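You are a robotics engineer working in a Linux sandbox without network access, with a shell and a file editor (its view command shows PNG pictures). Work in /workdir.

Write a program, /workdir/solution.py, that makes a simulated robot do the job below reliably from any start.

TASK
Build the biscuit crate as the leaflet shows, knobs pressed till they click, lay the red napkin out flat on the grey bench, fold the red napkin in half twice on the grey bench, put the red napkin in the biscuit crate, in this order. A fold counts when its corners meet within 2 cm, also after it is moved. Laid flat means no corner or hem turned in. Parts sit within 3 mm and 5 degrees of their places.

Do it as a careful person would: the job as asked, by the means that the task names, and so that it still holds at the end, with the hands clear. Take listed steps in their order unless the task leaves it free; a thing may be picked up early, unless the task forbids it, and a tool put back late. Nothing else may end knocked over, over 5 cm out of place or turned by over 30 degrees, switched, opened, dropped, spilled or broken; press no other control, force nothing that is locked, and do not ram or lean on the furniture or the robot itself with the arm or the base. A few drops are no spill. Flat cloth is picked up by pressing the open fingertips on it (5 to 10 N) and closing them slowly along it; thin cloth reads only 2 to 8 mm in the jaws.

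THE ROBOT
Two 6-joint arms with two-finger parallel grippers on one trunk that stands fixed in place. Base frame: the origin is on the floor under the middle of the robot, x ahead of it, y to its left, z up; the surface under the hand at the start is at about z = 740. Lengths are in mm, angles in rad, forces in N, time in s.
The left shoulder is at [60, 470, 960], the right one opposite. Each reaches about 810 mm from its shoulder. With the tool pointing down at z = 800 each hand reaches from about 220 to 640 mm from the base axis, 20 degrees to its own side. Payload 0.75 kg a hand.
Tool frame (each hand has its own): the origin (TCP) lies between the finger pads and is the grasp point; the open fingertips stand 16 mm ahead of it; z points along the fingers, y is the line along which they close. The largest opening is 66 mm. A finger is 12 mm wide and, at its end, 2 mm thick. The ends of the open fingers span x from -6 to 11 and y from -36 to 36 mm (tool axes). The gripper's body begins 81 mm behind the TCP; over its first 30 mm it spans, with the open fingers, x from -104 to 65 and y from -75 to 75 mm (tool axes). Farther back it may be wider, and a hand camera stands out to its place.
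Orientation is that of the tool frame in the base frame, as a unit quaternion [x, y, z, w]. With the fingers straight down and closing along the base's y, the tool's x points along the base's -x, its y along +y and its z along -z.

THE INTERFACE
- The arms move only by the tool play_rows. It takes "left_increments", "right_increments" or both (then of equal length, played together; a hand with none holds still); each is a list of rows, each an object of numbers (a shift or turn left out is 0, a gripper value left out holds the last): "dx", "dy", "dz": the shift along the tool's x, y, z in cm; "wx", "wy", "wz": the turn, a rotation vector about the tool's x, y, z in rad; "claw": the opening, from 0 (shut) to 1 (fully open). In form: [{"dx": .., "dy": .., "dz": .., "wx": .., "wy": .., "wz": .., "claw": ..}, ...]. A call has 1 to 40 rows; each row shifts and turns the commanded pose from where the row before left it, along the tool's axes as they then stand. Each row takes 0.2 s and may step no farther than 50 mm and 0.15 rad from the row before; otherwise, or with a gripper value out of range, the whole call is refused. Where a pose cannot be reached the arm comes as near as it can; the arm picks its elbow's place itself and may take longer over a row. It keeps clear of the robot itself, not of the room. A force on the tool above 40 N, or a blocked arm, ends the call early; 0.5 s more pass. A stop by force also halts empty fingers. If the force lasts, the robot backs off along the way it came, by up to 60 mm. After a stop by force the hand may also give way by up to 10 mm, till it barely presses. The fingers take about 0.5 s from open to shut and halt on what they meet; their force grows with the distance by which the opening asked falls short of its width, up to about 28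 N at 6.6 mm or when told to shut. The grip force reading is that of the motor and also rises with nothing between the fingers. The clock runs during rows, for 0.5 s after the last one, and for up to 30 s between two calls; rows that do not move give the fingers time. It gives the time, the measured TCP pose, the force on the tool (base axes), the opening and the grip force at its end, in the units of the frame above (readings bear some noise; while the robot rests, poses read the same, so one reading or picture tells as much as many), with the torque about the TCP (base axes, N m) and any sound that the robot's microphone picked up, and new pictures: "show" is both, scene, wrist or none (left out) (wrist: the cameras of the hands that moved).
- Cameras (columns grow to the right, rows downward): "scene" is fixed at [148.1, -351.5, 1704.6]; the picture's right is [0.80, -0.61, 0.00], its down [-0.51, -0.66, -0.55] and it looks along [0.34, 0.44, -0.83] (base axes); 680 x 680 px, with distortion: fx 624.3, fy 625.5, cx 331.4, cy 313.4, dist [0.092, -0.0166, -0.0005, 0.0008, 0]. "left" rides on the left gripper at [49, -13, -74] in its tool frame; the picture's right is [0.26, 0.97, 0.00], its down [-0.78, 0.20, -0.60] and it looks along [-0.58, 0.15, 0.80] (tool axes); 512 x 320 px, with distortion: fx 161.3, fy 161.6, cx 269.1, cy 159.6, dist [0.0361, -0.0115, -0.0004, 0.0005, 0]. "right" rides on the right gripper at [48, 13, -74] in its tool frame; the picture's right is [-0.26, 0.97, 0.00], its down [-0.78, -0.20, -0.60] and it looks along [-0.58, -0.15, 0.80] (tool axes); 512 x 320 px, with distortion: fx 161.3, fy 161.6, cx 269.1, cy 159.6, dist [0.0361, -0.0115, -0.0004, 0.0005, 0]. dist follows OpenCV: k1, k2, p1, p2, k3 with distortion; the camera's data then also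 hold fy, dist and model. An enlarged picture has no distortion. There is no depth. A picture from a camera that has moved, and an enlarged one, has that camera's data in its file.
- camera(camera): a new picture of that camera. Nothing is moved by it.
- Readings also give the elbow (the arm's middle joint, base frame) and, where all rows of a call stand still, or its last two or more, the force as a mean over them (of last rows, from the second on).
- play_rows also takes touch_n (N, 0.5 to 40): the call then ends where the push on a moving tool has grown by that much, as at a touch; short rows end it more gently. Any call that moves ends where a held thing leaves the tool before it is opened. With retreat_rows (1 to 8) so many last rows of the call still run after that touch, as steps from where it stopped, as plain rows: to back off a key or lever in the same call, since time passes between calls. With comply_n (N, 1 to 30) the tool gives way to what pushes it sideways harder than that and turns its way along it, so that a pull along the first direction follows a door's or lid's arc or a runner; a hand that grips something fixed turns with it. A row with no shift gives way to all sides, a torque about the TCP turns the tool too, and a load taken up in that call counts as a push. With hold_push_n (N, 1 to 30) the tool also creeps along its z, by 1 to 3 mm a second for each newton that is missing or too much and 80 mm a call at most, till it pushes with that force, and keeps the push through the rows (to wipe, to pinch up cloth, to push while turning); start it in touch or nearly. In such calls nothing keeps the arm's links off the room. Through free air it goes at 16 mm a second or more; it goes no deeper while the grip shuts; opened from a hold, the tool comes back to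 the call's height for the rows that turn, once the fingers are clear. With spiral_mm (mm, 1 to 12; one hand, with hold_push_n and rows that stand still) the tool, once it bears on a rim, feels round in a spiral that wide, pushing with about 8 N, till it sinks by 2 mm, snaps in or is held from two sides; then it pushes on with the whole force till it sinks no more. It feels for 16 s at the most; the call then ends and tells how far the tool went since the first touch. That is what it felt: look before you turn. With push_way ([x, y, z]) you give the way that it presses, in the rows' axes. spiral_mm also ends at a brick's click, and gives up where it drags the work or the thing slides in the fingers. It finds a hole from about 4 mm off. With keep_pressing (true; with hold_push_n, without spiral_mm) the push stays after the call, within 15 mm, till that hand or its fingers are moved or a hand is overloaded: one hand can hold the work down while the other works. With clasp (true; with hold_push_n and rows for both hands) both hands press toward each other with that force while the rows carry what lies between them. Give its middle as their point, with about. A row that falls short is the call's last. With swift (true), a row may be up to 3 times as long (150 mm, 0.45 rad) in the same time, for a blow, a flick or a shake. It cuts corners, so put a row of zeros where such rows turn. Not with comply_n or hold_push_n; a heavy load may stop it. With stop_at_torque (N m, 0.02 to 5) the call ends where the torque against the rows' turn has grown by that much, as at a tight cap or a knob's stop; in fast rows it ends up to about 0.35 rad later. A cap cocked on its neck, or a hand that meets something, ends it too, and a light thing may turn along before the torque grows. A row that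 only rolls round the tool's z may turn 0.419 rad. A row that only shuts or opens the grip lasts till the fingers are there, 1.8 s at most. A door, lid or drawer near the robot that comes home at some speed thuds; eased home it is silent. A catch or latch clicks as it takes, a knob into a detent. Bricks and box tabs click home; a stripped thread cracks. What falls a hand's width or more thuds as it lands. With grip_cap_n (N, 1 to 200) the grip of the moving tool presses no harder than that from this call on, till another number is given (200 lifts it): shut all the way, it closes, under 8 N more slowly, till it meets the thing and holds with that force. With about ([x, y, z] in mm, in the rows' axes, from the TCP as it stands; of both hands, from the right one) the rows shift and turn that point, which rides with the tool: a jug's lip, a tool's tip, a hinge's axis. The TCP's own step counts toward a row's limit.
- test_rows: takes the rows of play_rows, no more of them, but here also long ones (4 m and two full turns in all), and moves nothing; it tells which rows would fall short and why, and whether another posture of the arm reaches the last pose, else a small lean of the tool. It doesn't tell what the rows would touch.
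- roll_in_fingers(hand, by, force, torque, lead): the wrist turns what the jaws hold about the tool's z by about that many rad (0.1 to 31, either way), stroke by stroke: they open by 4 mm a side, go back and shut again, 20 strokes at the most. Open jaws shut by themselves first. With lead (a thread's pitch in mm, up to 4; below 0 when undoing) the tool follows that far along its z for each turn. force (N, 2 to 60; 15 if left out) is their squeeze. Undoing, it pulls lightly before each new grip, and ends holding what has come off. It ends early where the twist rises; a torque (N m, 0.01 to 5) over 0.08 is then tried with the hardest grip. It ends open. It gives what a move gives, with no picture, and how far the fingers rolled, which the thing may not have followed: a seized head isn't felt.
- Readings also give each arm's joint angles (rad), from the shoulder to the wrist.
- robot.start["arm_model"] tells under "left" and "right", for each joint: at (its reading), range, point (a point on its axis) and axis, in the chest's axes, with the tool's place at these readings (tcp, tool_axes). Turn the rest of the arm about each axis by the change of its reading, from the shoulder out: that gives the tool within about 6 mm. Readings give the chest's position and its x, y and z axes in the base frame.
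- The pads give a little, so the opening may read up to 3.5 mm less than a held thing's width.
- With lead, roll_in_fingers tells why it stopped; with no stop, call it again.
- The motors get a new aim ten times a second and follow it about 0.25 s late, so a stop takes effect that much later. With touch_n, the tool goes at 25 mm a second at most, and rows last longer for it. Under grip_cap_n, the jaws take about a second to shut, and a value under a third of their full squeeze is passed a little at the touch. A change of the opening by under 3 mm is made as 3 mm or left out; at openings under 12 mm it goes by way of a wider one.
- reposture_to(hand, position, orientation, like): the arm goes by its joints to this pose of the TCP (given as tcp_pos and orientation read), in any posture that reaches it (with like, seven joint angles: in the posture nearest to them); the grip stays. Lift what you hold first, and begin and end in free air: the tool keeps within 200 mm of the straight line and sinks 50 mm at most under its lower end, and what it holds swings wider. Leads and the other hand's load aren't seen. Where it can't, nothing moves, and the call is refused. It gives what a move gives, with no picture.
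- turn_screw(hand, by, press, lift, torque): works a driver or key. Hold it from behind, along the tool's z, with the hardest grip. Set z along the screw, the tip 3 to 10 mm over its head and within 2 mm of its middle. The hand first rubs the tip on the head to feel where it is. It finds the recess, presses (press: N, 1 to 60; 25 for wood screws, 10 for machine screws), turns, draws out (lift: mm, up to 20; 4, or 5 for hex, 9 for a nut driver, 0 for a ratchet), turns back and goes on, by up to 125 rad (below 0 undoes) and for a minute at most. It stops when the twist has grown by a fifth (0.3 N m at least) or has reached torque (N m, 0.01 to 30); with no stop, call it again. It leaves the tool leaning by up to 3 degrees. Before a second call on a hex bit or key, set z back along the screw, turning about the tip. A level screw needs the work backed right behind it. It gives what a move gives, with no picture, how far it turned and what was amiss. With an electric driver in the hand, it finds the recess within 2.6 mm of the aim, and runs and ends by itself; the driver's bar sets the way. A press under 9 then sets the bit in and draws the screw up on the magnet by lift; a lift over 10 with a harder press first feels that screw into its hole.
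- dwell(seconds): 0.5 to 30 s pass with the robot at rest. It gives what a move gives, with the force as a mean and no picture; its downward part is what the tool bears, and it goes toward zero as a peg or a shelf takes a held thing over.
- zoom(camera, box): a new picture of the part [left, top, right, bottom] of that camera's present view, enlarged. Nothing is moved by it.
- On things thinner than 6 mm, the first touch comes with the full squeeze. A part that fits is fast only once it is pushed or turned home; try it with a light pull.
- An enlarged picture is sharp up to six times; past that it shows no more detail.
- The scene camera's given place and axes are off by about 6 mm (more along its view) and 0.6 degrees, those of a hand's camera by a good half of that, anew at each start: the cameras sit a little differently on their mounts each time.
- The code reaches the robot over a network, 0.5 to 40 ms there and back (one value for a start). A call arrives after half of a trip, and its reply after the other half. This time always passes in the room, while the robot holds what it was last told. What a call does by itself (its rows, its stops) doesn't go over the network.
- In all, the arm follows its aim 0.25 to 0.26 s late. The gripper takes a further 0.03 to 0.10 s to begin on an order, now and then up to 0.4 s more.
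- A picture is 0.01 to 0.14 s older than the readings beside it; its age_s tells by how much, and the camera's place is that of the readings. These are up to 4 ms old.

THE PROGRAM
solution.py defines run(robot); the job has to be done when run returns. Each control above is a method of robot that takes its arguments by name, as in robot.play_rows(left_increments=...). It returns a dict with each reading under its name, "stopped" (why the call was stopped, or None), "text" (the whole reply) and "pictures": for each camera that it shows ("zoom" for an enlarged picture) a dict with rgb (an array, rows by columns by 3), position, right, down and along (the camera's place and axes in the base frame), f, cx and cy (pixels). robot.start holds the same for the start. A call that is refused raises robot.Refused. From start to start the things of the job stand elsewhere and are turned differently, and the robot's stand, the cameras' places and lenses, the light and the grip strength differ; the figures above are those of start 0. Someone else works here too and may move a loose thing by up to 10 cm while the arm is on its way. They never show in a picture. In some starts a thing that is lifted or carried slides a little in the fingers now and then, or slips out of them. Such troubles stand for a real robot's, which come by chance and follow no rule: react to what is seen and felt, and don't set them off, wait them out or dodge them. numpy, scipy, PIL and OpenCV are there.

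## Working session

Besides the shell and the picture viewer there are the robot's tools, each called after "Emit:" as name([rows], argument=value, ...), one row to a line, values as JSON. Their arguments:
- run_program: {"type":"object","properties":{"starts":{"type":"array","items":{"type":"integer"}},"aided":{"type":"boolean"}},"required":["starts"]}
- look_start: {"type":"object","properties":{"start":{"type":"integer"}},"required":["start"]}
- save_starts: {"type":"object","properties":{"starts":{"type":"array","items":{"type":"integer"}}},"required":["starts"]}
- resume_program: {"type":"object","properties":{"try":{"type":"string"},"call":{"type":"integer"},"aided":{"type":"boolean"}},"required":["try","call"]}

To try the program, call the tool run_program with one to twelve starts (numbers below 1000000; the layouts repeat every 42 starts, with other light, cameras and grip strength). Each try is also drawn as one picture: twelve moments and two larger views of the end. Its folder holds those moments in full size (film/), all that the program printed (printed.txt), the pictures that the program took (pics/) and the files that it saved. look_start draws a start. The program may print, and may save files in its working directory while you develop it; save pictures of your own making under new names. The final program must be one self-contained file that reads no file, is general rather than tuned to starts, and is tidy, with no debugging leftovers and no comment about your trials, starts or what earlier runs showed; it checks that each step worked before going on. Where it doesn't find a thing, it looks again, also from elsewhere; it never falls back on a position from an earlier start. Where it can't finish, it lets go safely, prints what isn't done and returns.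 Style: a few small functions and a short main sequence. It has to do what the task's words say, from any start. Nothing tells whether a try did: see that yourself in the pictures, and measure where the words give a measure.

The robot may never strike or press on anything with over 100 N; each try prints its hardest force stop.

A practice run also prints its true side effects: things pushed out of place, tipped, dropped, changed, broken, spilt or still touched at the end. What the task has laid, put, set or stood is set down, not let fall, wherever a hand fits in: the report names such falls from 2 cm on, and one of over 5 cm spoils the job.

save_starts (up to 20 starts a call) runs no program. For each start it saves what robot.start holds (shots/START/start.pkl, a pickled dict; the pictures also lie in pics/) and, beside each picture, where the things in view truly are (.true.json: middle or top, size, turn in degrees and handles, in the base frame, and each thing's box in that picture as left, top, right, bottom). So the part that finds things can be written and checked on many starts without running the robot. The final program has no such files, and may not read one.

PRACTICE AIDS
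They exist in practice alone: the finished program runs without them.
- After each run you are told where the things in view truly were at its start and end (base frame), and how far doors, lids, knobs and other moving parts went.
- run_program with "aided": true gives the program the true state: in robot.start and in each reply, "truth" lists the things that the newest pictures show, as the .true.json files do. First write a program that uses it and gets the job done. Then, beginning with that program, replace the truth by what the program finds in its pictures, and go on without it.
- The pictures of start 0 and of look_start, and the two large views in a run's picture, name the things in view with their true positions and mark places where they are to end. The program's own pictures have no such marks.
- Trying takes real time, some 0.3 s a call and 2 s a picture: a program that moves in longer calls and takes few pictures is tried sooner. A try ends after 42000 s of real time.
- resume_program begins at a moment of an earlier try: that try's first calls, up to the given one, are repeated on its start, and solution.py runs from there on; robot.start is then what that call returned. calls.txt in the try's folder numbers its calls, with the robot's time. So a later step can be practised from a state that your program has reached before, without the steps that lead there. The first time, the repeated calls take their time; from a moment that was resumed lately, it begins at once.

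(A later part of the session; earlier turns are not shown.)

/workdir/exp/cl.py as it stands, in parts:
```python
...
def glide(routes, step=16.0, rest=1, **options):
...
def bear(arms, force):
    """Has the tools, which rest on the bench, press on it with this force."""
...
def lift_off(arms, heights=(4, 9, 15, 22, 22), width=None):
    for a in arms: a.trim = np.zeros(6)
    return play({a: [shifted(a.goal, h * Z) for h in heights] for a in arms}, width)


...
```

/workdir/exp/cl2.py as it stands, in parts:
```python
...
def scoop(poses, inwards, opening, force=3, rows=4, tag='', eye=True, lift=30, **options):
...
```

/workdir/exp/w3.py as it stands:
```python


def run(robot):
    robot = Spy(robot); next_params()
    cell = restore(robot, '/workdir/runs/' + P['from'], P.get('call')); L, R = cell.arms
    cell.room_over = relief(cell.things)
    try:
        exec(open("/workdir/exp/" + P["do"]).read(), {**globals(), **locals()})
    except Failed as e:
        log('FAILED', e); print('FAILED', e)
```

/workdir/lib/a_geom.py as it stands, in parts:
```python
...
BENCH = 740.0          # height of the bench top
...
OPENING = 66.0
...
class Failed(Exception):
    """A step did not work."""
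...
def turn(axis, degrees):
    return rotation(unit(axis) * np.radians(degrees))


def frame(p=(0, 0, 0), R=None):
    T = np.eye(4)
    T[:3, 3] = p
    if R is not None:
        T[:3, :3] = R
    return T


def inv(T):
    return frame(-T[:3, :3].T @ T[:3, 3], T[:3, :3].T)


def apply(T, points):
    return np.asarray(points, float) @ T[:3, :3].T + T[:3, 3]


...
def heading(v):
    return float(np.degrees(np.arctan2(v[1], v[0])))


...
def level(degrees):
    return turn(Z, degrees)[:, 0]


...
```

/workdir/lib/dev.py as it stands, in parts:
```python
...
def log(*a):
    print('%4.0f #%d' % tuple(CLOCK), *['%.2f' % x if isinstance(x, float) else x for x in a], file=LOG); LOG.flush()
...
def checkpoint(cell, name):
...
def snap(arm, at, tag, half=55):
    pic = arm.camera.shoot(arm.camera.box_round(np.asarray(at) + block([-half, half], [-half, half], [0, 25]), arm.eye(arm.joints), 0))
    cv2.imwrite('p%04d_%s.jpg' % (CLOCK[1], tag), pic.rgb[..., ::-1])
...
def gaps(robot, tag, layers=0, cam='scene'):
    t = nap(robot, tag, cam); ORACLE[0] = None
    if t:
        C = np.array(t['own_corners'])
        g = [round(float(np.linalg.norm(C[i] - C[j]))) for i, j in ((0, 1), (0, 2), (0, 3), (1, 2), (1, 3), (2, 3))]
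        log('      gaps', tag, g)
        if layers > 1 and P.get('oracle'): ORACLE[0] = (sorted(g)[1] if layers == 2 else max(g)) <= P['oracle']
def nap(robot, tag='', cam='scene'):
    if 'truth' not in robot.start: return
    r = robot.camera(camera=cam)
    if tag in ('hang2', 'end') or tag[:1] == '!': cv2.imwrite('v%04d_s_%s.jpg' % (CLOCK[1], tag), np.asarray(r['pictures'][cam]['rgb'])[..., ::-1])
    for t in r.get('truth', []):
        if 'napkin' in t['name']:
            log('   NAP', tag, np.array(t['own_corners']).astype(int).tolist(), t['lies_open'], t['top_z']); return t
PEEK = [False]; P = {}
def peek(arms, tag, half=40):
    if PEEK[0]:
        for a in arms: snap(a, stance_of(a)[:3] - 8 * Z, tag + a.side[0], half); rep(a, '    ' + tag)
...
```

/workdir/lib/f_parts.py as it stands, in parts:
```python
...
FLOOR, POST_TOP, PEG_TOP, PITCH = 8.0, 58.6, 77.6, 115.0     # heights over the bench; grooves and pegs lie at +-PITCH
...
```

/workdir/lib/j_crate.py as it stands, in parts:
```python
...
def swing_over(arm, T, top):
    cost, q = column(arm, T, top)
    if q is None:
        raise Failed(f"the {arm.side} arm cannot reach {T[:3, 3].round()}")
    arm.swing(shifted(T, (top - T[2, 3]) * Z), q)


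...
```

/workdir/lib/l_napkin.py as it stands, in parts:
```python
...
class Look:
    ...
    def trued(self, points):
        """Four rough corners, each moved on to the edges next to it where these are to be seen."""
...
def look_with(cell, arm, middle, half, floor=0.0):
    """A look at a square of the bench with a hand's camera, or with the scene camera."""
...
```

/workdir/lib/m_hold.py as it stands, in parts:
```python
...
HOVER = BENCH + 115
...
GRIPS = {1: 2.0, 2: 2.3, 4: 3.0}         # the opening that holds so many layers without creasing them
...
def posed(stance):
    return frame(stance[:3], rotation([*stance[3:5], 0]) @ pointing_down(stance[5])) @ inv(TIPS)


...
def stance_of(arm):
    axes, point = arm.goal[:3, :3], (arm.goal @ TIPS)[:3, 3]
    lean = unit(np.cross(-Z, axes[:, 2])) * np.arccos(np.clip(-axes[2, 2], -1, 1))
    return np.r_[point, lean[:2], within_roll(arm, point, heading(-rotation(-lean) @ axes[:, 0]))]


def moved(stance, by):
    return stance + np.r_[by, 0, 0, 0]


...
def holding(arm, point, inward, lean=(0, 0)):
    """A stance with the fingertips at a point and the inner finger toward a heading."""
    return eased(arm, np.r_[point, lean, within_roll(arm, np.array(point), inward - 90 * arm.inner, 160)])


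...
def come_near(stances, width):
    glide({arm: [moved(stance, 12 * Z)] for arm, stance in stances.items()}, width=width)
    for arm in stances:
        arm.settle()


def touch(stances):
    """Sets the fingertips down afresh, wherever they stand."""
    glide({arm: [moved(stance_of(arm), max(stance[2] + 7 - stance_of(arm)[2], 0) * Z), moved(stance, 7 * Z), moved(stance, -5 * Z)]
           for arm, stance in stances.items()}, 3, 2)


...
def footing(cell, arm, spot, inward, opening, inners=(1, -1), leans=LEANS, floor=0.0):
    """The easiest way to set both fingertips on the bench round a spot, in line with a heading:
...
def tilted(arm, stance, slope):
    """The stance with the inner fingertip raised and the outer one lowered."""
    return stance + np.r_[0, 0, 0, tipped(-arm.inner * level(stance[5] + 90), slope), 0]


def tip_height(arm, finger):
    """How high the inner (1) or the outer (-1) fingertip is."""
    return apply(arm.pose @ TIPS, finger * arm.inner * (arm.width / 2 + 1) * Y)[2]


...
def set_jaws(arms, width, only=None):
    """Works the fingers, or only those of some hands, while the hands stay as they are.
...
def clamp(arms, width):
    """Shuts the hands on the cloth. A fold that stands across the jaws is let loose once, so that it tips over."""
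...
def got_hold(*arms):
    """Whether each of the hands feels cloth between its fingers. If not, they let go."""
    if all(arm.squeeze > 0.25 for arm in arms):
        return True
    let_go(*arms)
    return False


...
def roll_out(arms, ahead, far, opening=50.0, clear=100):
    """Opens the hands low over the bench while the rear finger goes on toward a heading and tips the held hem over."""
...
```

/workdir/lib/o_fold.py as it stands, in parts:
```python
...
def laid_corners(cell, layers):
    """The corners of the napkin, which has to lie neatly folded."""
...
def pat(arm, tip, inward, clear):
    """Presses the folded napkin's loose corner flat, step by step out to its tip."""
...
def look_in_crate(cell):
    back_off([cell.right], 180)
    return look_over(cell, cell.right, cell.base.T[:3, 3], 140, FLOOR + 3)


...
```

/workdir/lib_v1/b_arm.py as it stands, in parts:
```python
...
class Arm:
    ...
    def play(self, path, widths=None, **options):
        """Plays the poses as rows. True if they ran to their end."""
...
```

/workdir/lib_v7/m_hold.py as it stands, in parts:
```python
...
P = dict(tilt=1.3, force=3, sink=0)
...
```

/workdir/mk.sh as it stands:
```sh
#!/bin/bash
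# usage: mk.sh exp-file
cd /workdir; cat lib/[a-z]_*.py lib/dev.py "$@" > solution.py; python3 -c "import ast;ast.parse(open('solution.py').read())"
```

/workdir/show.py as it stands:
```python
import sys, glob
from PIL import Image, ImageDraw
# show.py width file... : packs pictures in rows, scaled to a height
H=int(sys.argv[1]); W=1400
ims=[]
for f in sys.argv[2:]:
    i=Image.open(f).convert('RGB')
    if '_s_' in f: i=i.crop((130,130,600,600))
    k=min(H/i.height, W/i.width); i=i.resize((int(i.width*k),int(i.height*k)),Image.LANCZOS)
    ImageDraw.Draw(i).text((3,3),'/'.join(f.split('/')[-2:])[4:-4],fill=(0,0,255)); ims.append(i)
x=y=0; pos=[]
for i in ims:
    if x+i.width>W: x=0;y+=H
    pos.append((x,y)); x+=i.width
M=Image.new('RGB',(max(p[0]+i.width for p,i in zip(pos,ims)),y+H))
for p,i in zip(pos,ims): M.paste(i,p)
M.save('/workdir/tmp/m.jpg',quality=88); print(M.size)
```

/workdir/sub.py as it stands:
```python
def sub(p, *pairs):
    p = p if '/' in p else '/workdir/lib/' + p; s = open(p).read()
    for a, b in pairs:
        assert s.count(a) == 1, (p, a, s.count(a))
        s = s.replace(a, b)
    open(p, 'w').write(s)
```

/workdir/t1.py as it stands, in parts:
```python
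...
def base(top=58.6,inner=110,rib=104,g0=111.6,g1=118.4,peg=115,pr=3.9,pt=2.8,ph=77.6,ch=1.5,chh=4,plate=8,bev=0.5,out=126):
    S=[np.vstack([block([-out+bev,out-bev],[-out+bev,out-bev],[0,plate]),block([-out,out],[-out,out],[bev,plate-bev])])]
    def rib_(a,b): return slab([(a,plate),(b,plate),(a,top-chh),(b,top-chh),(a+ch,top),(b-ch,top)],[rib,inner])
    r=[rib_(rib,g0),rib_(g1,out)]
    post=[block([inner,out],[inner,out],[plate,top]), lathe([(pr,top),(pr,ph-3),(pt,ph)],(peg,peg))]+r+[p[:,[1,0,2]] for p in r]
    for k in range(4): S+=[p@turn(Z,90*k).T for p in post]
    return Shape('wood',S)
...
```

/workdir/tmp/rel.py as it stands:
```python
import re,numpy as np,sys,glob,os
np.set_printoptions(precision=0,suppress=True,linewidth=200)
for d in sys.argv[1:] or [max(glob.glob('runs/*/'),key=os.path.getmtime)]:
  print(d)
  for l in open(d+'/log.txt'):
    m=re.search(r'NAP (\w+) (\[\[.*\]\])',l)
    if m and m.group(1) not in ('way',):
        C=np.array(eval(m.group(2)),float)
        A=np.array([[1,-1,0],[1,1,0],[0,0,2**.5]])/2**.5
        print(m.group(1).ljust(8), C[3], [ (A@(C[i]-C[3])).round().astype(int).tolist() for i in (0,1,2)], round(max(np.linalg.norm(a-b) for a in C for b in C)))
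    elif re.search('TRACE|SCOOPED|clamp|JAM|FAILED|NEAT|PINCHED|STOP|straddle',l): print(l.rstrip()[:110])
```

```bash
cd /workdir; sed -n 845,855p runs/148_start13/calls.txt | cut -c1-120; cat > exp/d_n.py <<'EOF'
PEEK[0] = True
arm = R; arm.inner = 1
corners = laid_corners(cell, 4)
tip, inward = corners[1], heading(corners[3] - corners[1]); opening, inset = P.get('opening', 44), P.get('inset', 20)
plan = lambda point: footing(cell, arm, point + (inset + opening / 2 + 1) * level(inward), inward, opening, [1], [0])[1]
stance = plan(tip)
swing_over(arm, posed(stance), HOVER)
glide({arm: [moved(stance, 55 * Z)]}, 20, 2, OPENING)
tip2 = look_with(cell, arm, tip, 60).trued(corners)[1]; log('TRACE tip', tip, tip2)
stance = plan(tip2); S = {arm: stance}
come_near(S, opening)
touch({arm: tilted(arm, stance, 3 / opening)}); h0 = tip_height(arm, -1)
stance = moved(stance, (h0 - BENCH - 2) * Z)
touch({arm: tilted(arm, stance, -3 / opening)}); rise = tip_height(arm, 1) - h0 + P.get('bias', 0)
touch({arm: tilted(arm, stance, rise / opening)})
bear([arm], P.get('force', 12))
log('TRACE level', h0 - BENCH, rise, tip_height(arm, -1) - h0, tip_height(arm, 1) - h0); peek([arm], 'a', 45)
for width in np.arange(opening - 4, 9, -4):
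    set_jaws([arm], width)
    if abs(width - 25) < 2.1: peek([arm], 'b', 45); gaps(robot, 'half', cam='right')
gaps(robot, 'near', cam='right'); peek([arm], 'c', 45)
clamp([arm], P.get('grip', 3.0))
lift_off([arm], 24, grip_cap_n=14); log('SCOOPED', arm.width, arm.squeeze); peek([arm], 'up', 45)
gaps(robot, 'scooped')
checkpoint(cell, 'up')
if P.get('on') and min(c[2] for c in nap(robot, 'x')['own_corners']) > 748:
    F = lambda: cell.base.T @ frame(FLOOR * Z, turn(Z, 135))
    route = lambda *stops: {arm: [holding(arm, apply(F(), [along, 0, up]), heading(F()[:, 0])) for along, up in stops]}
    now = stance_of(arm)[:3]; k = inset + opening + 2 - 50
    glide({arm: [holding(arm, now + along * level(inward) + up * Z, inward) for along, up in ((25, 60), (110 - k, 180 - k), (120, 290))]}, 14)
    gaps(robot, 'hang')
    glide(route((60, 325), (85, 220 - k)), 14, 3)
    glide(route((85, 190 - k), (50, 140 - k), (5, 88 - k), (-36 + k / 2, 42), (-60 + k, P.get('high', 16))), 8, 2)
    gaps(robot, 'laid', cam='right'); peek([arm], 'laid', 70)
    roll_out([arm], heading(F()[:, 0]) + 180, *P.get('roll', (8, 44)), 180)
    look = look_in_crate(cell)
    gaps(robot, 'in', 4, 'right')
EOF
echo '[{"from":"148_start13/twice813.pkl","call":850,"do":"d_n.py","oracle":70,"on":1}]' > tmp/params.json; ./mk.sh exp/w3.py
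```

```text
845 1128.3 s play_rows
846 1129.6 s play_rows
847 1129.7 s camera
848 1131.8 s reposture_to
849 1131.8 s zoom
850 1131.9 s camera
851 1134.2 s reposture_to
852 1135.7 s play_rows
853 1135.7 s zoom
854 1137.3 s play_rows
855 1138.3 s dwell
```

Emit:
resume_program(try="148_start13", call=850, aided=true)

```text
start 13: the program ran to its end; ended at 1168 s after 32 calls; force stops 1, the hardest at 49 N; side effects: napkin is still touched; picture: runs/149_start13/film.png
truly, at the start (base frame, mm): crate base middle [464.0, 87.0, 779.0], turned -101.0 degrees; green fir side middle [499.0, 437.0, 773.0], turned 0.0 degrees; red star side middle [499.0, 402.0, 773.0], turned 0.0 degrees; cream arched side middle [499.0, 367.0, 784.0], turned 0.0 degrees; green fir side middle [500.0, 332.0, 773.0], turned 0.0 degrees; handle rail middle [499.0, 518.0, 781.0], turned 0.0 degrees; handle rail middle [499.0, 475.0, 781.0], turned 0.0 degrees; red corner knob middle [296.0, 506.0, 751.0], turned -63.0 degrees; red corner knob middle [282.0, 429.0, 751.0], turned -5.0 degrees; red corner knob middle [377.0, 285.0, 751.0], turned -68.0 degrees; red corner knob middle [286.0, 331.0, 751.0], turned 159.0 degrees; red napkin middle [483.0, -229.0, 757.0], its own corners [[441.0, -255.0, 740.0], [388.0, -229.0, 757.0], [434.0, -199.0, 771.0], [572.0, -304.0, 741.0]], 25% lying open; grey bench top [645.0, 30.0, 740.0], turned 90.0 degrees; biscuit crate top [464.0, 87.0, 749.0], turned -101.0 degrees; crate parts board middle [474.0, 422.0, 750.0], turned -90.0 degrees
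truly, at the end (base frame, mm): crate base middle [370.0, -406.0, 779.0], turned -93.0 degrees; green fir side middle [364.0, -521.0, 775.0], turned 177.0 degrees; red star side middle [255.0, -401.0, 775.0], turned -93.0 degrees; cream arched side middle [485.0, -410.0, 786.0], turned 87.0 degrees; green fir side middle [375.0, -291.0, 775.0], turned -3.0 degrees; handle rail middle [364.0, -521.0, 821.0], turned 177.0 degrees; handle rail middle [375.0, -291.0, 822.0], turned -3.0 degrees; red corner knob middle [249.0, -515.0, 823.0], turned 47.0 degrees; red corner knob middle [490.0, -296.0, 823.0], turned 63.0 degrees; red corner knob middle [479.0, -526.0, 823.0], turned -50.0 degrees; red corner knob middle [260.0, -286.0, 823.0], turned 121.0 degrees; red napkin middle [427.0, -64.0, 745.0], its own corners [[452.0, -133.0, 753.0], [473.0, -146.0, 741.0], [473.0, -147.0, 742.0], [473.0, -145.0, 743.0]], 25% lying open; grey bench top [645.0, 30.0, 740.0], turned 90.0 degrees; biscuit crate leaflet middle [795.0, 30.0, 873.0], turned -90.0 degrees; crate parts board middle [474.0, 422.0, 750.0], turned -90.0 degrees
```

```bash
cd /workdir; python3 tmp/rel.py; d=$(ls -td runs/*/ | head -1); python3 show.py 330 $d/p*.jpg
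```

```text
runs/149_start13/
laid4    [ 474. -153.  743.] [[-4, -4, 7], [0, -1, -2], [0, -3, -1]] 10
1136 #855 NEAT 4 [ 5.2  8.1  9.2 13.2] squares 18 regular 17 [ 2.1  2.3  4.1  4.6  6.6 18.6]
1140 #858 TRACE tip [ 478.8 -147.8  741. ] [ 480.1 -147.4  741. ]
1153 #864 TRACE level 3.11 -0.64 -0.17 -0.80
half     [ 470. -138.  741.] [[-3, -3, 0], [-1, -1, -1], [-1, -2, 0]] 4
near     [ 468. -132.  741.] [[-2, -4, 1], [1, -2, -1], [0, -3, 0]] 4
1166 #878   clamp [(3.3, 1.6)]
1168 #879 SCOOPED 2.60 0.50
scooped  [ 473. -145.  743.] [[-23, -6, 10], [1, -1, -2], [1, -1, -1]] 28
x        [ 473. -145.  743.] [[-23, -6, 10], [1, -1, -2], [1, -1, -1]] 28
(1056, 660)
```

View /workdir/tmp/m.jpg

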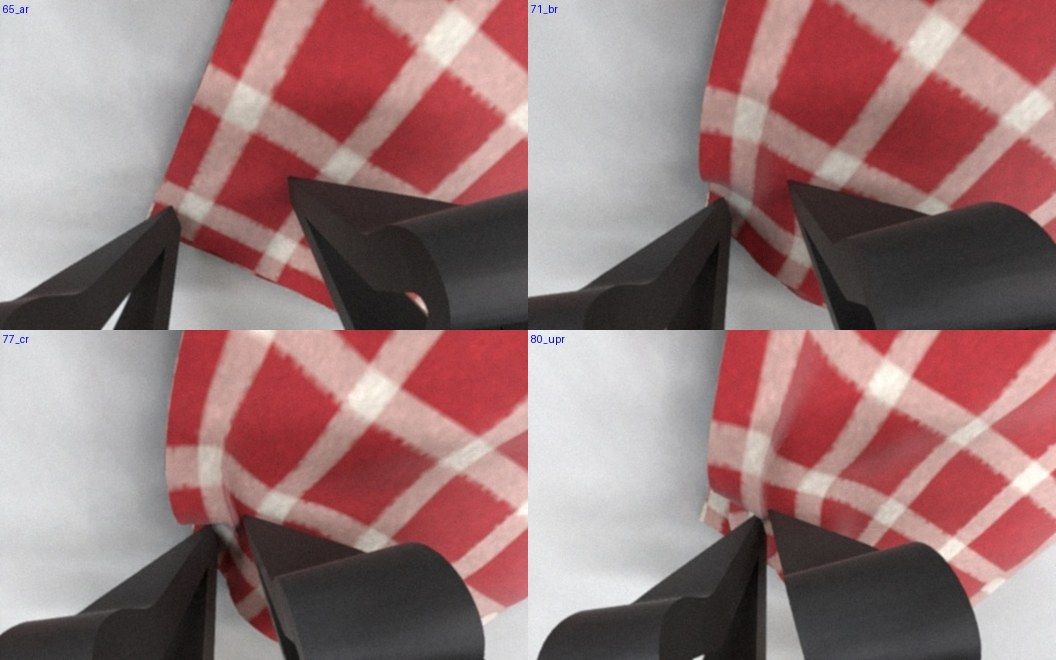

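```bash
cd /workdir; echo '[{"from":"148_start13/twice813.pkl","call":850,"do":"d_n.py","oracle":70,"on":1,"opening":58,"inset":18,"force":22,"grip":1.5,"bias":-0.3}]' > tmp/params.json
```

```text
(no output)
```

Emit:
resume_program(try="148_start13", call=850, aided=true)

```text
start 13: the program ran to its end; ended at 1174 s after 38 calls; force stops 0; side effects: napkin is still touched; picture: runs/150_start13/film.png
truly, at the start (base frame, mm): crate base middle [464.0, 87.0, 779.0], turned -101.0 degrees; green fir side middle [499.0, 437.0, 773.0], turned 0.0 degrees; red star side middle [499.0, 402.0, 773.0], turned 0.0 degrees; cream arched side middle [499.0, 367.0, 784.0], turned 0.0 degrees; green fir side middle [500.0, 332.0, 773.0], turned 0.0 degrees; handle rail middle [499.0, 518.0, 781.0], turned 0.0 degrees; handle rail middle [499.0, 475.0, 781.0], turned 0.0 degrees; red corner knob middle [296.0, 506.0, 751.0], turned -63.0 degrees; red corner knob middle [282.0, 429.0, 751.0], turned -5.0 degrees; red corner knob middle [377.0, 285.0, 751.0], turned -68.0 degrees; red corner knob middle [286.0, 331.0, 751.0], turned 159.0 degrees; red napkin middle [483.0, -229.0, 757.0], its own corners [[441.0, -255.0, 740.0], [388.0, -229.0, 757.0], [434.0, -199.0, 771.0], [572.0, -304.0, 741.0]], 25% lying open; grey bench top [645.0, 30.0, 740.0], turned 90.0 degrees; biscuit crate top [464.0, 87.0, 749.0], turned -101.0 degrees; crate parts board middle [474.0, 422.0, 750.0], turned -90.0 degrees
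truly, at the end (base frame, mm): crate base middle [370.0, -406.0, 779.0], turned -93.0 degrees; red star side middle [255.0, -401.0, 775.0], turned -93.0 degrees; cream arched side middle [485.0, -410.0, 786.0], turned 87.0 degrees; green fir side middle [375.0, -291.0, 775.0], turned -3.0 degrees; handle rail middle [375.0, -291.0, 822.0], turned -3.0 degrees; red corner knob middle [490.0, -296.0, 823.0], turned 63.0 degrees; red corner knob middle [260.0, -286.0, 823.0], turned 121.0 degrees; red napkin middle [430.0, -67.0, 747.0], its own corners [[456.0, -120.0, 752.0], [470.0, -152.0, 741.0], [471.0, -154.0, 742.0], [464.0, -114.0, 747.0]], 24% lying open; grey bench top [645.0, 30.0, 740.0], turned 90.0 degrees; biscuit crate leaflet middle [795.0, 30.0, 873.0], turned -90.0 degrees; crate parts board middle [474.0, 422.0, 750.0], turned -90.0 degrees
```

```bash
cd /workdir; python3 tmp/rel.py; d=$(ls -td runs/*/ | head -1); python3 show.py 280 $d/p*.jpg
```

```text
runs/150_start13/
laid4    [ 474. -153.  743.] [[-4, -4, 7], [0, -1, -2], [0, -3, -1]] 10
1136 #855 NEAT 4 [ 5.2  8.1  9.2 13.2] squares 18 regular 17 [ 2.   2.4  4.1  4.5  6.6 18.7]
1140 #858 TRACE tip [ 478.8 -147.8  741. ] [ 480.1 -147.4  741. ]
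1153 #864 TRACE level 2.99 -0.84 -0.22 -0.90
1161 #871    STOP play_rows stopped in row 1 (right hand): the held thing left the tool; the commanded pose is
1163 #873    STOP play_rows stopped in row 1 (right hand): the held thing left the tool; the commanded pose is
half     [ 467. -133.  741.] [[-1, -4, 0], [0, -1, -1], [1, -2, -1]] 4
near     [ 464. -127.  741.] [[-3, -3, 0], [-1, -1, -1], [0, -1, -1]] 4
1172 #884   clamp [(3.3, 12.9)]
1174 #885 SCOOPED 3.00 11.40
scooped  [ 464. -114.  747.] [[-1, -10, 5], [31, -23, -6], [33, -23, -5]] 41
x        [ 464. -114.  747.] [[-1, -10, 5], [31, -23, -6], [33, -23, -5]] 41
(1344, 560)
```

View /workdir/tmp/m.jpg

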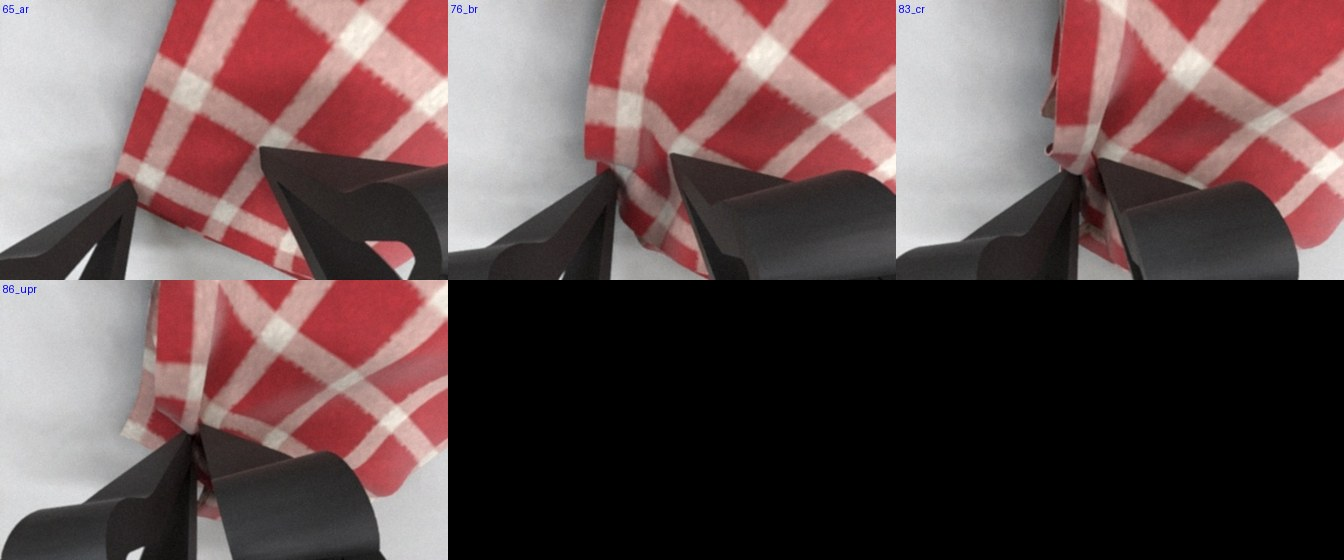

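```bash
cd /workdir; cat > tmp/e.py <<'EOF'
from sub import sub
sub('exp/d_n.py',
("""for width in np.arange(opening - 4, 9, -4):
    set_jaws([arm], width)
    if abs(width - 25) < 2.1: peek([arm], 'b', 45); gaps(robot, 'half', cam='right')
""","""start, trim = stance_of(arm), arm.trim
pose = lambda w: posed(moved(tilted(arm, start, P.get('rise', 0) * (1 / max(w, 10) - 1 / opening)), (opening - w) * P.get('drift', 0.5) * level(start[5] + 90)))
for stop in (26, 8):
    for _ in range(4):
        widths = np.r_[np.arange(arm.width - 4, stop + 2, -4), stop]; arm.trim = trim
        if play({arm: [pose(w) for w in widths]}, widths, False, grip_cap_n=200) or 'force' in arm.stopped: break
    if stop > 20: peek([arm], 'b', 45); gaps(robot, 'half', cam='right')
    log('TRACE tips', tip_height(arm, -1) - h0, tip_height(arm, 1) - h0)
"""))
EOF
python3 tmp/e.py; echo '[{"from":"148_start13/twice813.pkl","call":850,"do":"d_n.py","oracle":70,"on":1,"opening":54,"inset":18,"force":14,"grip":2,"bias":-0.4,"rise":-0.4,"drift":0.6}]' > tmp/params.json
```

```text
(no output)
```

Emit:
resume_program(try="148_start13", call=850, aided=true)

```text
start 13: the program ran to its end; ended at 1161 s after 26 calls; force stops 0; side effects: napkin is still touched; picture: runs/151_start13/film.png
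truly, at the start (base frame, mm): crate base middle [464.0, 87.0, 779.0], turned -101.0 degrees; green fir side middle [499.0, 437.0, 773.0], turned 0.0 degrees; red star side middle [499.0, 402.0, 773.0], turned 0.0 degrees; cream arched side middle [499.0, 367.0, 784.0], turned 0.0 degrees; green fir side middle [500.0, 332.0, 773.0], turned 0.0 degrees; handle rail middle [499.0, 518.0, 781.0], turned 0.0 degrees; handle rail middle [499.0, 475.0, 781.0], turned 0.0 degrees; red corner knob middle [296.0, 506.0, 751.0], turned -63.0 degrees; red corner knob middle [282.0, 429.0, 751.0], turned -5.0 degrees; red corner knob middle [377.0, 285.0, 751.0], turned -68.0 degrees; red corner knob middle [286.0, 331.0, 751.0], turned 159.0 degrees; red napkin middle [483.0, -229.0, 757.0], its own corners [[441.0, -255.0, 740.0], [388.0, -229.0, 757.0], [434.0, -199.0, 771.0], [572.0, -304.0, 741.0]], 25% lying open; grey bench top [645.0, 30.0, 740.0], turned 90.0 degrees; biscuit crate top [464.0, 87.0, 749.0], turned -101.0 degrees; crate parts board middle [474.0, 422.0, 750.0], turned -90.0 degrees
truly, at the end (base frame, mm): crate base middle [370.0, -406.0, 779.0], turned -93.0 degrees; red star side middle [255.0, -401.0, 775.0], turned -93.0 degrees; cream arched side middle [485.0, -410.0, 786.0], turned 87.0 degrees; green fir side middle [375.0, -291.0, 775.0], turned -3.0 degrees; handle rail middle [375.0, -291.0, 822.0], turned -3.0 degrees; red corner knob middle [490.0, -296.0, 823.0], turned 63.0 degrees; red corner knob middle [260.0, -286.0, 823.0], turned 121.0 degrees; red napkin middle [422.0, -42.0, 746.0], its own corners [[442.0, -93.0, 763.0], [464.0, -132.0, 741.0], [463.0, -131.0, 743.0], [456.0, -90.0, 751.0]], 25% lying open; grey bench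 top [645.0, 30.0, 740.0], turned 90.0 degrees; biscuit crate leaflet middle [795.0, 30.0, 873.0], turned -90.0 degrees; crate parts board middle [474.0, 422.0, 750.0], turned -90.0 degrees
```

```bash
cd /workdir; python3 tmp/rel.py; d=$(ls -td runs/*/ | head -1); python3 show.py 280 $d/p*.jpg
```

```text
runs/151_start13/
laid4    [ 474. -153.  743.] [[-4, -4, 7], [0, -1, -2], [0, -3, -1]] 10
1136 #855 NEAT 4 [ 5.2  8.1  9.2 13.2] squares 18 regular 17 [ 2.   2.4  4.1  4.5  6.7 18.7]
1140 #858 TRACE tip [ 478.8 -147.8  741. ] [ 481.1 -147.7  741. ]
1153 #864 TRACE level 3.12 -1.12 0.08 -0.87
half     [ 465. -125.  741.] [[-1, -3, 1], [0, -1, -1], [0, -3, 0]] 3
1155 #868 TRACE tips 0.13 -0.77
1158 #869 TRACE tips -0.11 -0.95
near     [ 460. -111.  741.] [[-3, -4, 1], [4, -4, -1], [3, -4, 0]] 7
1159 #872   clamp [(3.3, 11.0)]
1160 #873 SCOOPED 3.00 8.90
scooped  [456. -90. 751.] [[-8, -12, 12], [35, -24, -10], [34, -24, -8]] 50
x        [456. -90. 751.] [[-8, -12, 12], [35, -24, -10], [34, -24, -8]] 50
(1344, 560)
```

View /workdir/tmp/m.jpg

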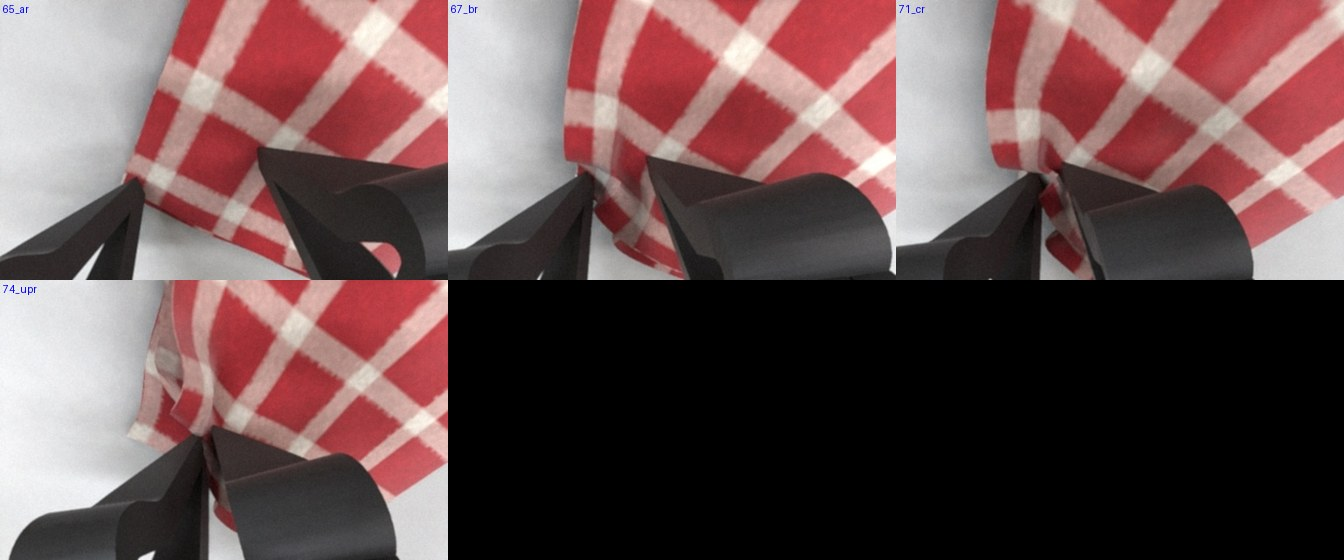

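```bash
cd /workdir; echo '[{"from":"148_start13/twice813.pkl","call":850,"do":"d_n.py","oracle":70,"on":1,"opening":50,"inset":16,"force":20,"grip":2,"bias":-1.3,"rise":-0.8,"drift":0.5}]' > tmp/params.json
```

```text
(no output)
```

Emit:
resume_program(try="148_start13", call=850, aided=true)

```text
start 13: the program ran to its end; ended at 1160 s after 26 calls; force stops 0; side effects: napkin is still touched; picture: runs/152_start13/film.png
truly, at the start (base frame, mm): crate base middle [464.0, 87.0, 779.0], turned -101.0 degrees; green fir side middle [499.0, 437.0, 773.0], turned 0.0 degrees; red star side middle [499.0, 402.0, 773.0], turned 0.0 degrees; cream arched side middle [499.0, 367.0, 784.0], turned 0.0 degrees; green fir side middle [500.0, 332.0, 773.0], turned 0.0 degrees; handle rail middle [499.0, 518.0, 781.0], turned 0.0 degrees; handle rail middle [499.0, 475.0, 781.0], turned 0.0 degrees; red corner knob middle [296.0, 506.0, 751.0], turned -63.0 degrees; red corner knob middle [282.0, 429.0, 751.0], turned -5.0 degrees; red corner knob middle [377.0, 285.0, 751.0], turned -68.0 degrees; red corner knob middle [286.0, 331.0, 751.0], turned 159.0 degrees; red napkin middle [483.0, -229.0, 757.0], its own corners [[441.0, -255.0, 740.0], [388.0, -229.0, 757.0], [434.0, -199.0, 771.0], [572.0, -304.0, 741.0]], 25% lying open; grey bench top [645.0, 30.0, 740.0], turned 90.0 degrees; biscuit crate top [464.0, 87.0, 749.0], turned -101.0 degrees; crate parts board middle [474.0, 422.0, 750.0], turned -90.0 degrees
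truly, at the end (base frame, mm): crate base middle [370.0, -406.0, 779.0], turned -93.0 degrees; red star side middle [255.0, -401.0, 775.0], turned -93.0 degrees; cream arched side middle [485.0, -410.0, 786.0], turned 87.0 degrees; green fir side middle [375.0, -291.0, 775.0], turned -3.0 degrees; handle rail middle [375.0, -291.0, 822.0], turned -3.0 degrees; red corner knob middle [490.0, -296.0, 823.0], turned 63.0 degrees; red corner knob middle [260.0, -286.0, 823.0], turned 121.0 degrees; red napkin middle [424.0, -53.0, 745.0], its own corners [[457.0, -107.0, 758.0], [471.0, -144.0, 741.0], [470.0, -144.0, 744.0], [476.0, -113.0, 744.0]], 26% lying open; grey bench top [645.0, 30.0, 740.0], turned 90.0 degrees; biscuit crate leaflet middle [795.0, 30.0, 873.0], turned -90.0 degrees; crate parts board middle [474.0, 422.0, 750.0], turned -90.0 degrees
```

```bash
cd /workdir; python3 tmp/rel.py; d=$(ls -td runs/*/ | head -1); python3 show.py 280 $d/p*.jpg
```

```text
runs/152_start13/
laid4    [ 474. -153.  743.] [[-4, -4, 7], [0, -1, -2], [0, -3, -1]] 10
1136 #855 NEAT 4 [ 5.2  8.1  9.2 13.2] squares 18 regular 17 [ 2.   2.4  4.1  4.5  6.7 18.7]
1140 #858 TRACE tip [ 478.8 -147.8  741. ] [ 480.1 -147.4  741. ]
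1153 #864 TRACE level 3.08 -2.14 0.99 -0.83
half     [ 466. -131.  741.] [[-6, -3, 1], [2, -2, -1], [2, -4, 0]] 8
1155 #868 TRACE tips 0.39 -0.88
1157 #869 TRACE tips 0.11 -0.88
near     [ 472. -132.  750.] [[-25, -2, -7], [6, -9, -9], [6, -8, -4]] 32
1159 #872   clamp [(2.6, 1.9)]
1160 #873 SCOOPED 2.60 5.40
scooped  [ 476. -113.  744.] [[-18, -9, 14], [18, -25, -3], [18, -26, 0]] 43
x        [ 476. -113.  744.] [[-18, -9, 14], [18, -25, -3], [18, -26, 0]] 43
(1344, 560)
```

View /workdir/tmp/m.jpg

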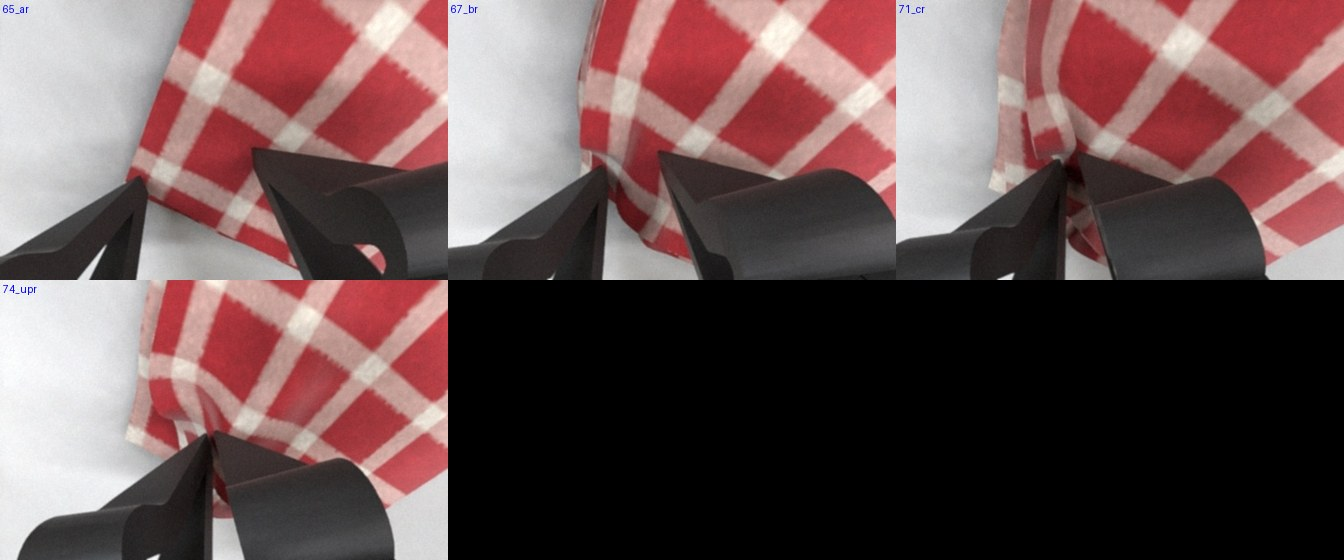

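```bash
cd /workdir; python3 - <<'EOF'
import json,glob
f=glob.glob('shots/0/pics/*scene*.true.json') or glob.glob('shots/*/pics/*scene*.true.json')
for t in json.load(open(f[0])) if isinstance(json.load(open(f[0])),list) else json.load(open(f[0])).get('things',[]):
    if 'bench' in t['name'] or 'board' in t['name']: print(t)
EOF
cat > exp/d_u.py <<'EOF'
PEEK[0] = True
arm = R
GRIPS[4] = P.get('grip', 3.0)
F = lambda: cell.base.T @ frame(FLOOR * Z, turn(Z, P.get('way', -45)))
route = lambda *stops: {arm: [holding(arm, apply(F(), [along, 0, up]), heading(F()[:, 0])) for along, up in stops]}
corners = laid_corners(cell, 4)
inward = heading(corners[3] - corners[1]) + P.get('skew', 0)
if not (scoop(cell, {arm: (corners[1], inward)}, P['depth'], 4, {arm: 1}, {arm: [0]}) and got_hold(arm)): raise Failed('no hold')
gaps(robot, 'scooped')
now = stance_of(arm)[:3]
glide({arm: [holding(arm, now + along * level(inward) + up * Z, inward) for along, up in ((25, 60), (110, 180), (120, 290))]}, 14)
gaps(robot, 'hang')
k = P['depth'] - 50
arm.inner = -1
glide(route((60, 325), (85, 220 - k)), 14, 3)
checkpoint(cell, 'over')
glide(route((85, 190 - k), (50, 140), (5, 88), *[(a + k, u) for a, u in P.get('lay', ((-32, 46), (-48, 20)))]), 8, 2)
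gaps(robot, 'laid', cam='right')
peek([arm], 'laid', 70)
roll_out([arm], heading(F()[:, 0]) + 180, *P.get('roll', (24, 40)), 180)
look = look_in_crate(cell)
gaps(robot, 'in', 4, 'right')
snap(arm, apply(F(), [-85, 0, 0]), 'c', 45)
if P.get('pat'):
    tip = max(look.points[np.abs(apply(inv(cell.base.T), look.points)[:, :2]).max(1) < 100], key=lambda p: -p @ F()[:3, 0]); log('TRACE tip', tip, apply(inv(F()), tip))
    pat(arm, tip + (FLOOR + 2) * Z, heading(F()[:, 0]), 180)
    look = look_in_crate(cell)
EOF
echo '[{"from":"148_start13/twice813.pkl","call":850,"do":"d_u.py","oracle":70,"depth":50,"pat":1}]' > tmp/params.json
```

```text
{'name': 'grey bench', 'top': [645.0, 30.0, 740.0], 'size': [1204.0, 780.0], 'yaw': 90.0}
{'name': 'crate parts board', 'centre': [459.0, 422.0, 750.0], 'size': [225.0, 320.0, 20.0], 'yaw': -88.0, 'tilt': 0, 'foot_top_z': [740.0, 760.0], 'box': [116, 185, 316, 332]}
```

Emit:
resume_program(try="148_start13", call=850, aided=true)

```text
start 13: the program ran to its end; ended at 1213 s after 47 calls; force stops 1, the hardest at 44 N; side effects: napkin is still touched; picture: runs/153_start13/film.png
truly, at the start (base frame, mm): crate base middle [464.0, 87.0, 779.0], turned -101.0 degrees; green fir side middle [499.0, 437.0, 773.0], turned 0.0 degrees; red star side middle [499.0, 402.0, 773.0], turned 0.0 degrees; cream arched side middle [499.0, 367.0, 784.0], turned 0.0 degrees; green fir side middle [500.0, 332.0, 773.0], turned 0.0 degrees; handle rail middle [499.0, 518.0, 781.0], turned 0.0 degrees; handle rail middle [499.0, 475.0, 781.0], turned 0.0 degrees; red corner knob middle [296.0, 506.0, 751.0], turned -63.0 degrees; red corner knob middle [282.0, 429.0, 751.0], turned -5.0 degrees; red corner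 knob middle [377.0, 285.0, 751.0], turned -68.0 degrees; red corner knob middle [286.0, 331.0, 751.0], turned 159.0 degrees; red napkin middle [483.0, -229.0, 757.0], its own corners [[441.0, -255.0, 740.0], [388.0, -229.0, 757.0], [434.0, -199.0, 771.0], [572.0, -304.0, 741.0]], 25% lying open; grey bench top [645.0, 30.0, 740.0], turned 90.0 degrees; biscuit crate top [464.0, 87.0, 749.0], turned -101.0 degrees; crate parts board middle [474.0, 422.0, 750.0], turned -90.0 degrees
truly, at the end (base frame, mm): crate base middle [369.0, -405.0, 779.0], turned -93.0 degrees; red star side middle [255.0, -400.0, 775.0], turned -93.0 degrees; cream arched side middle [484.0, -410.0, 786.0], turned 87.0 degrees; green fir side middle [375.0, -290.0, 775.0], turned -3.0 degrees; handle rail middle [374.0, -289.0, 822.0], turned -3.0 degrees; red corner knob middle [490.0, -296.0, 823.0], turned 63.0 degrees; red corner knob middle [260.0, -284.0, 823.0], turned 121.0 degrees; red napkin middle [359.0, -410.0, 764.0], its own corners [[305.0, -316.0, 751.0], [314.0, -358.0, 758.0], [304.0, -332.0, 757.0], [309.0, -327.0, 758.0]], 19% lying open; grey bench top [645.0, 30.0, 740.0], turned 90.0 degrees; biscuit crate top [369.0, -405.0, 749.0], turned -93.0 degrees; crate parts board middle [474.0, 422.0, 750.0], turned -90.0 degrees
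FAILED a hand has met something
```

```bash
cd /workdir; python3 tmp/rel.py; d=$(ls -td runs/*/ | head -1); python3 show.py 280 $d/p*.jpg $(ls $d/v*.jpg | tail -2)
```

```text
runs/153_start13/
laid4    [ 474. -153.  743.] [[-4, -4, 7], [0, -1, -2], [0, -3, -1]] 10
1136 #855 NEAT 4 [ 5.2  8.1  9.2 13.2] squares 18 regular 17 [ 2.   2.4  4.1  4.5  6.7 18.7]
1153 #864   straddle [ 0.5  1.4 -0.   2.3]
1162 #867   clamp [(7.3, 4.3)]
1162 #867   JAM right 7.30
1166 #870    STOP play_rows stopped in row 4 (right hand): the held thing left the tool; the commanded pose is
1167 #871   SCOOPED 50 [3.3] [3.0] [24.4]
scooped  [ 465. -112.  794.] [[-5, 1, 3], [-9, -5, -22], [-4, -5, 0]] 26
hang     [ 404.  -13. 1082.] [[-5, -1, 3], [-6, 5, -23], [-4, -5, -3]] 27
laid     [ 343. -361.  799.] [[-5, -2, 2], [-2, -9, -23], [-1, -7, -1]] 26
in       [ 312. -329.  769.] [[-13, 3, -16], [24, -17, -4], [1, -5, 3]] 43
1198 #888 TRACE tip [ 305.5 -302.5  741. ] [-114.6   12.1   -7. ]
on42     [ 314. -326.  758.] [[-13, 4, -7], [23, -19, 0], [-1, -6, 1]] 44
1213 #897    STOP play_rows stopped in row 13 (right hand): the force on the tool passed its limit at 44 N (th
1213 #897 FAILED a hand has met something
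(1344, 560)
```

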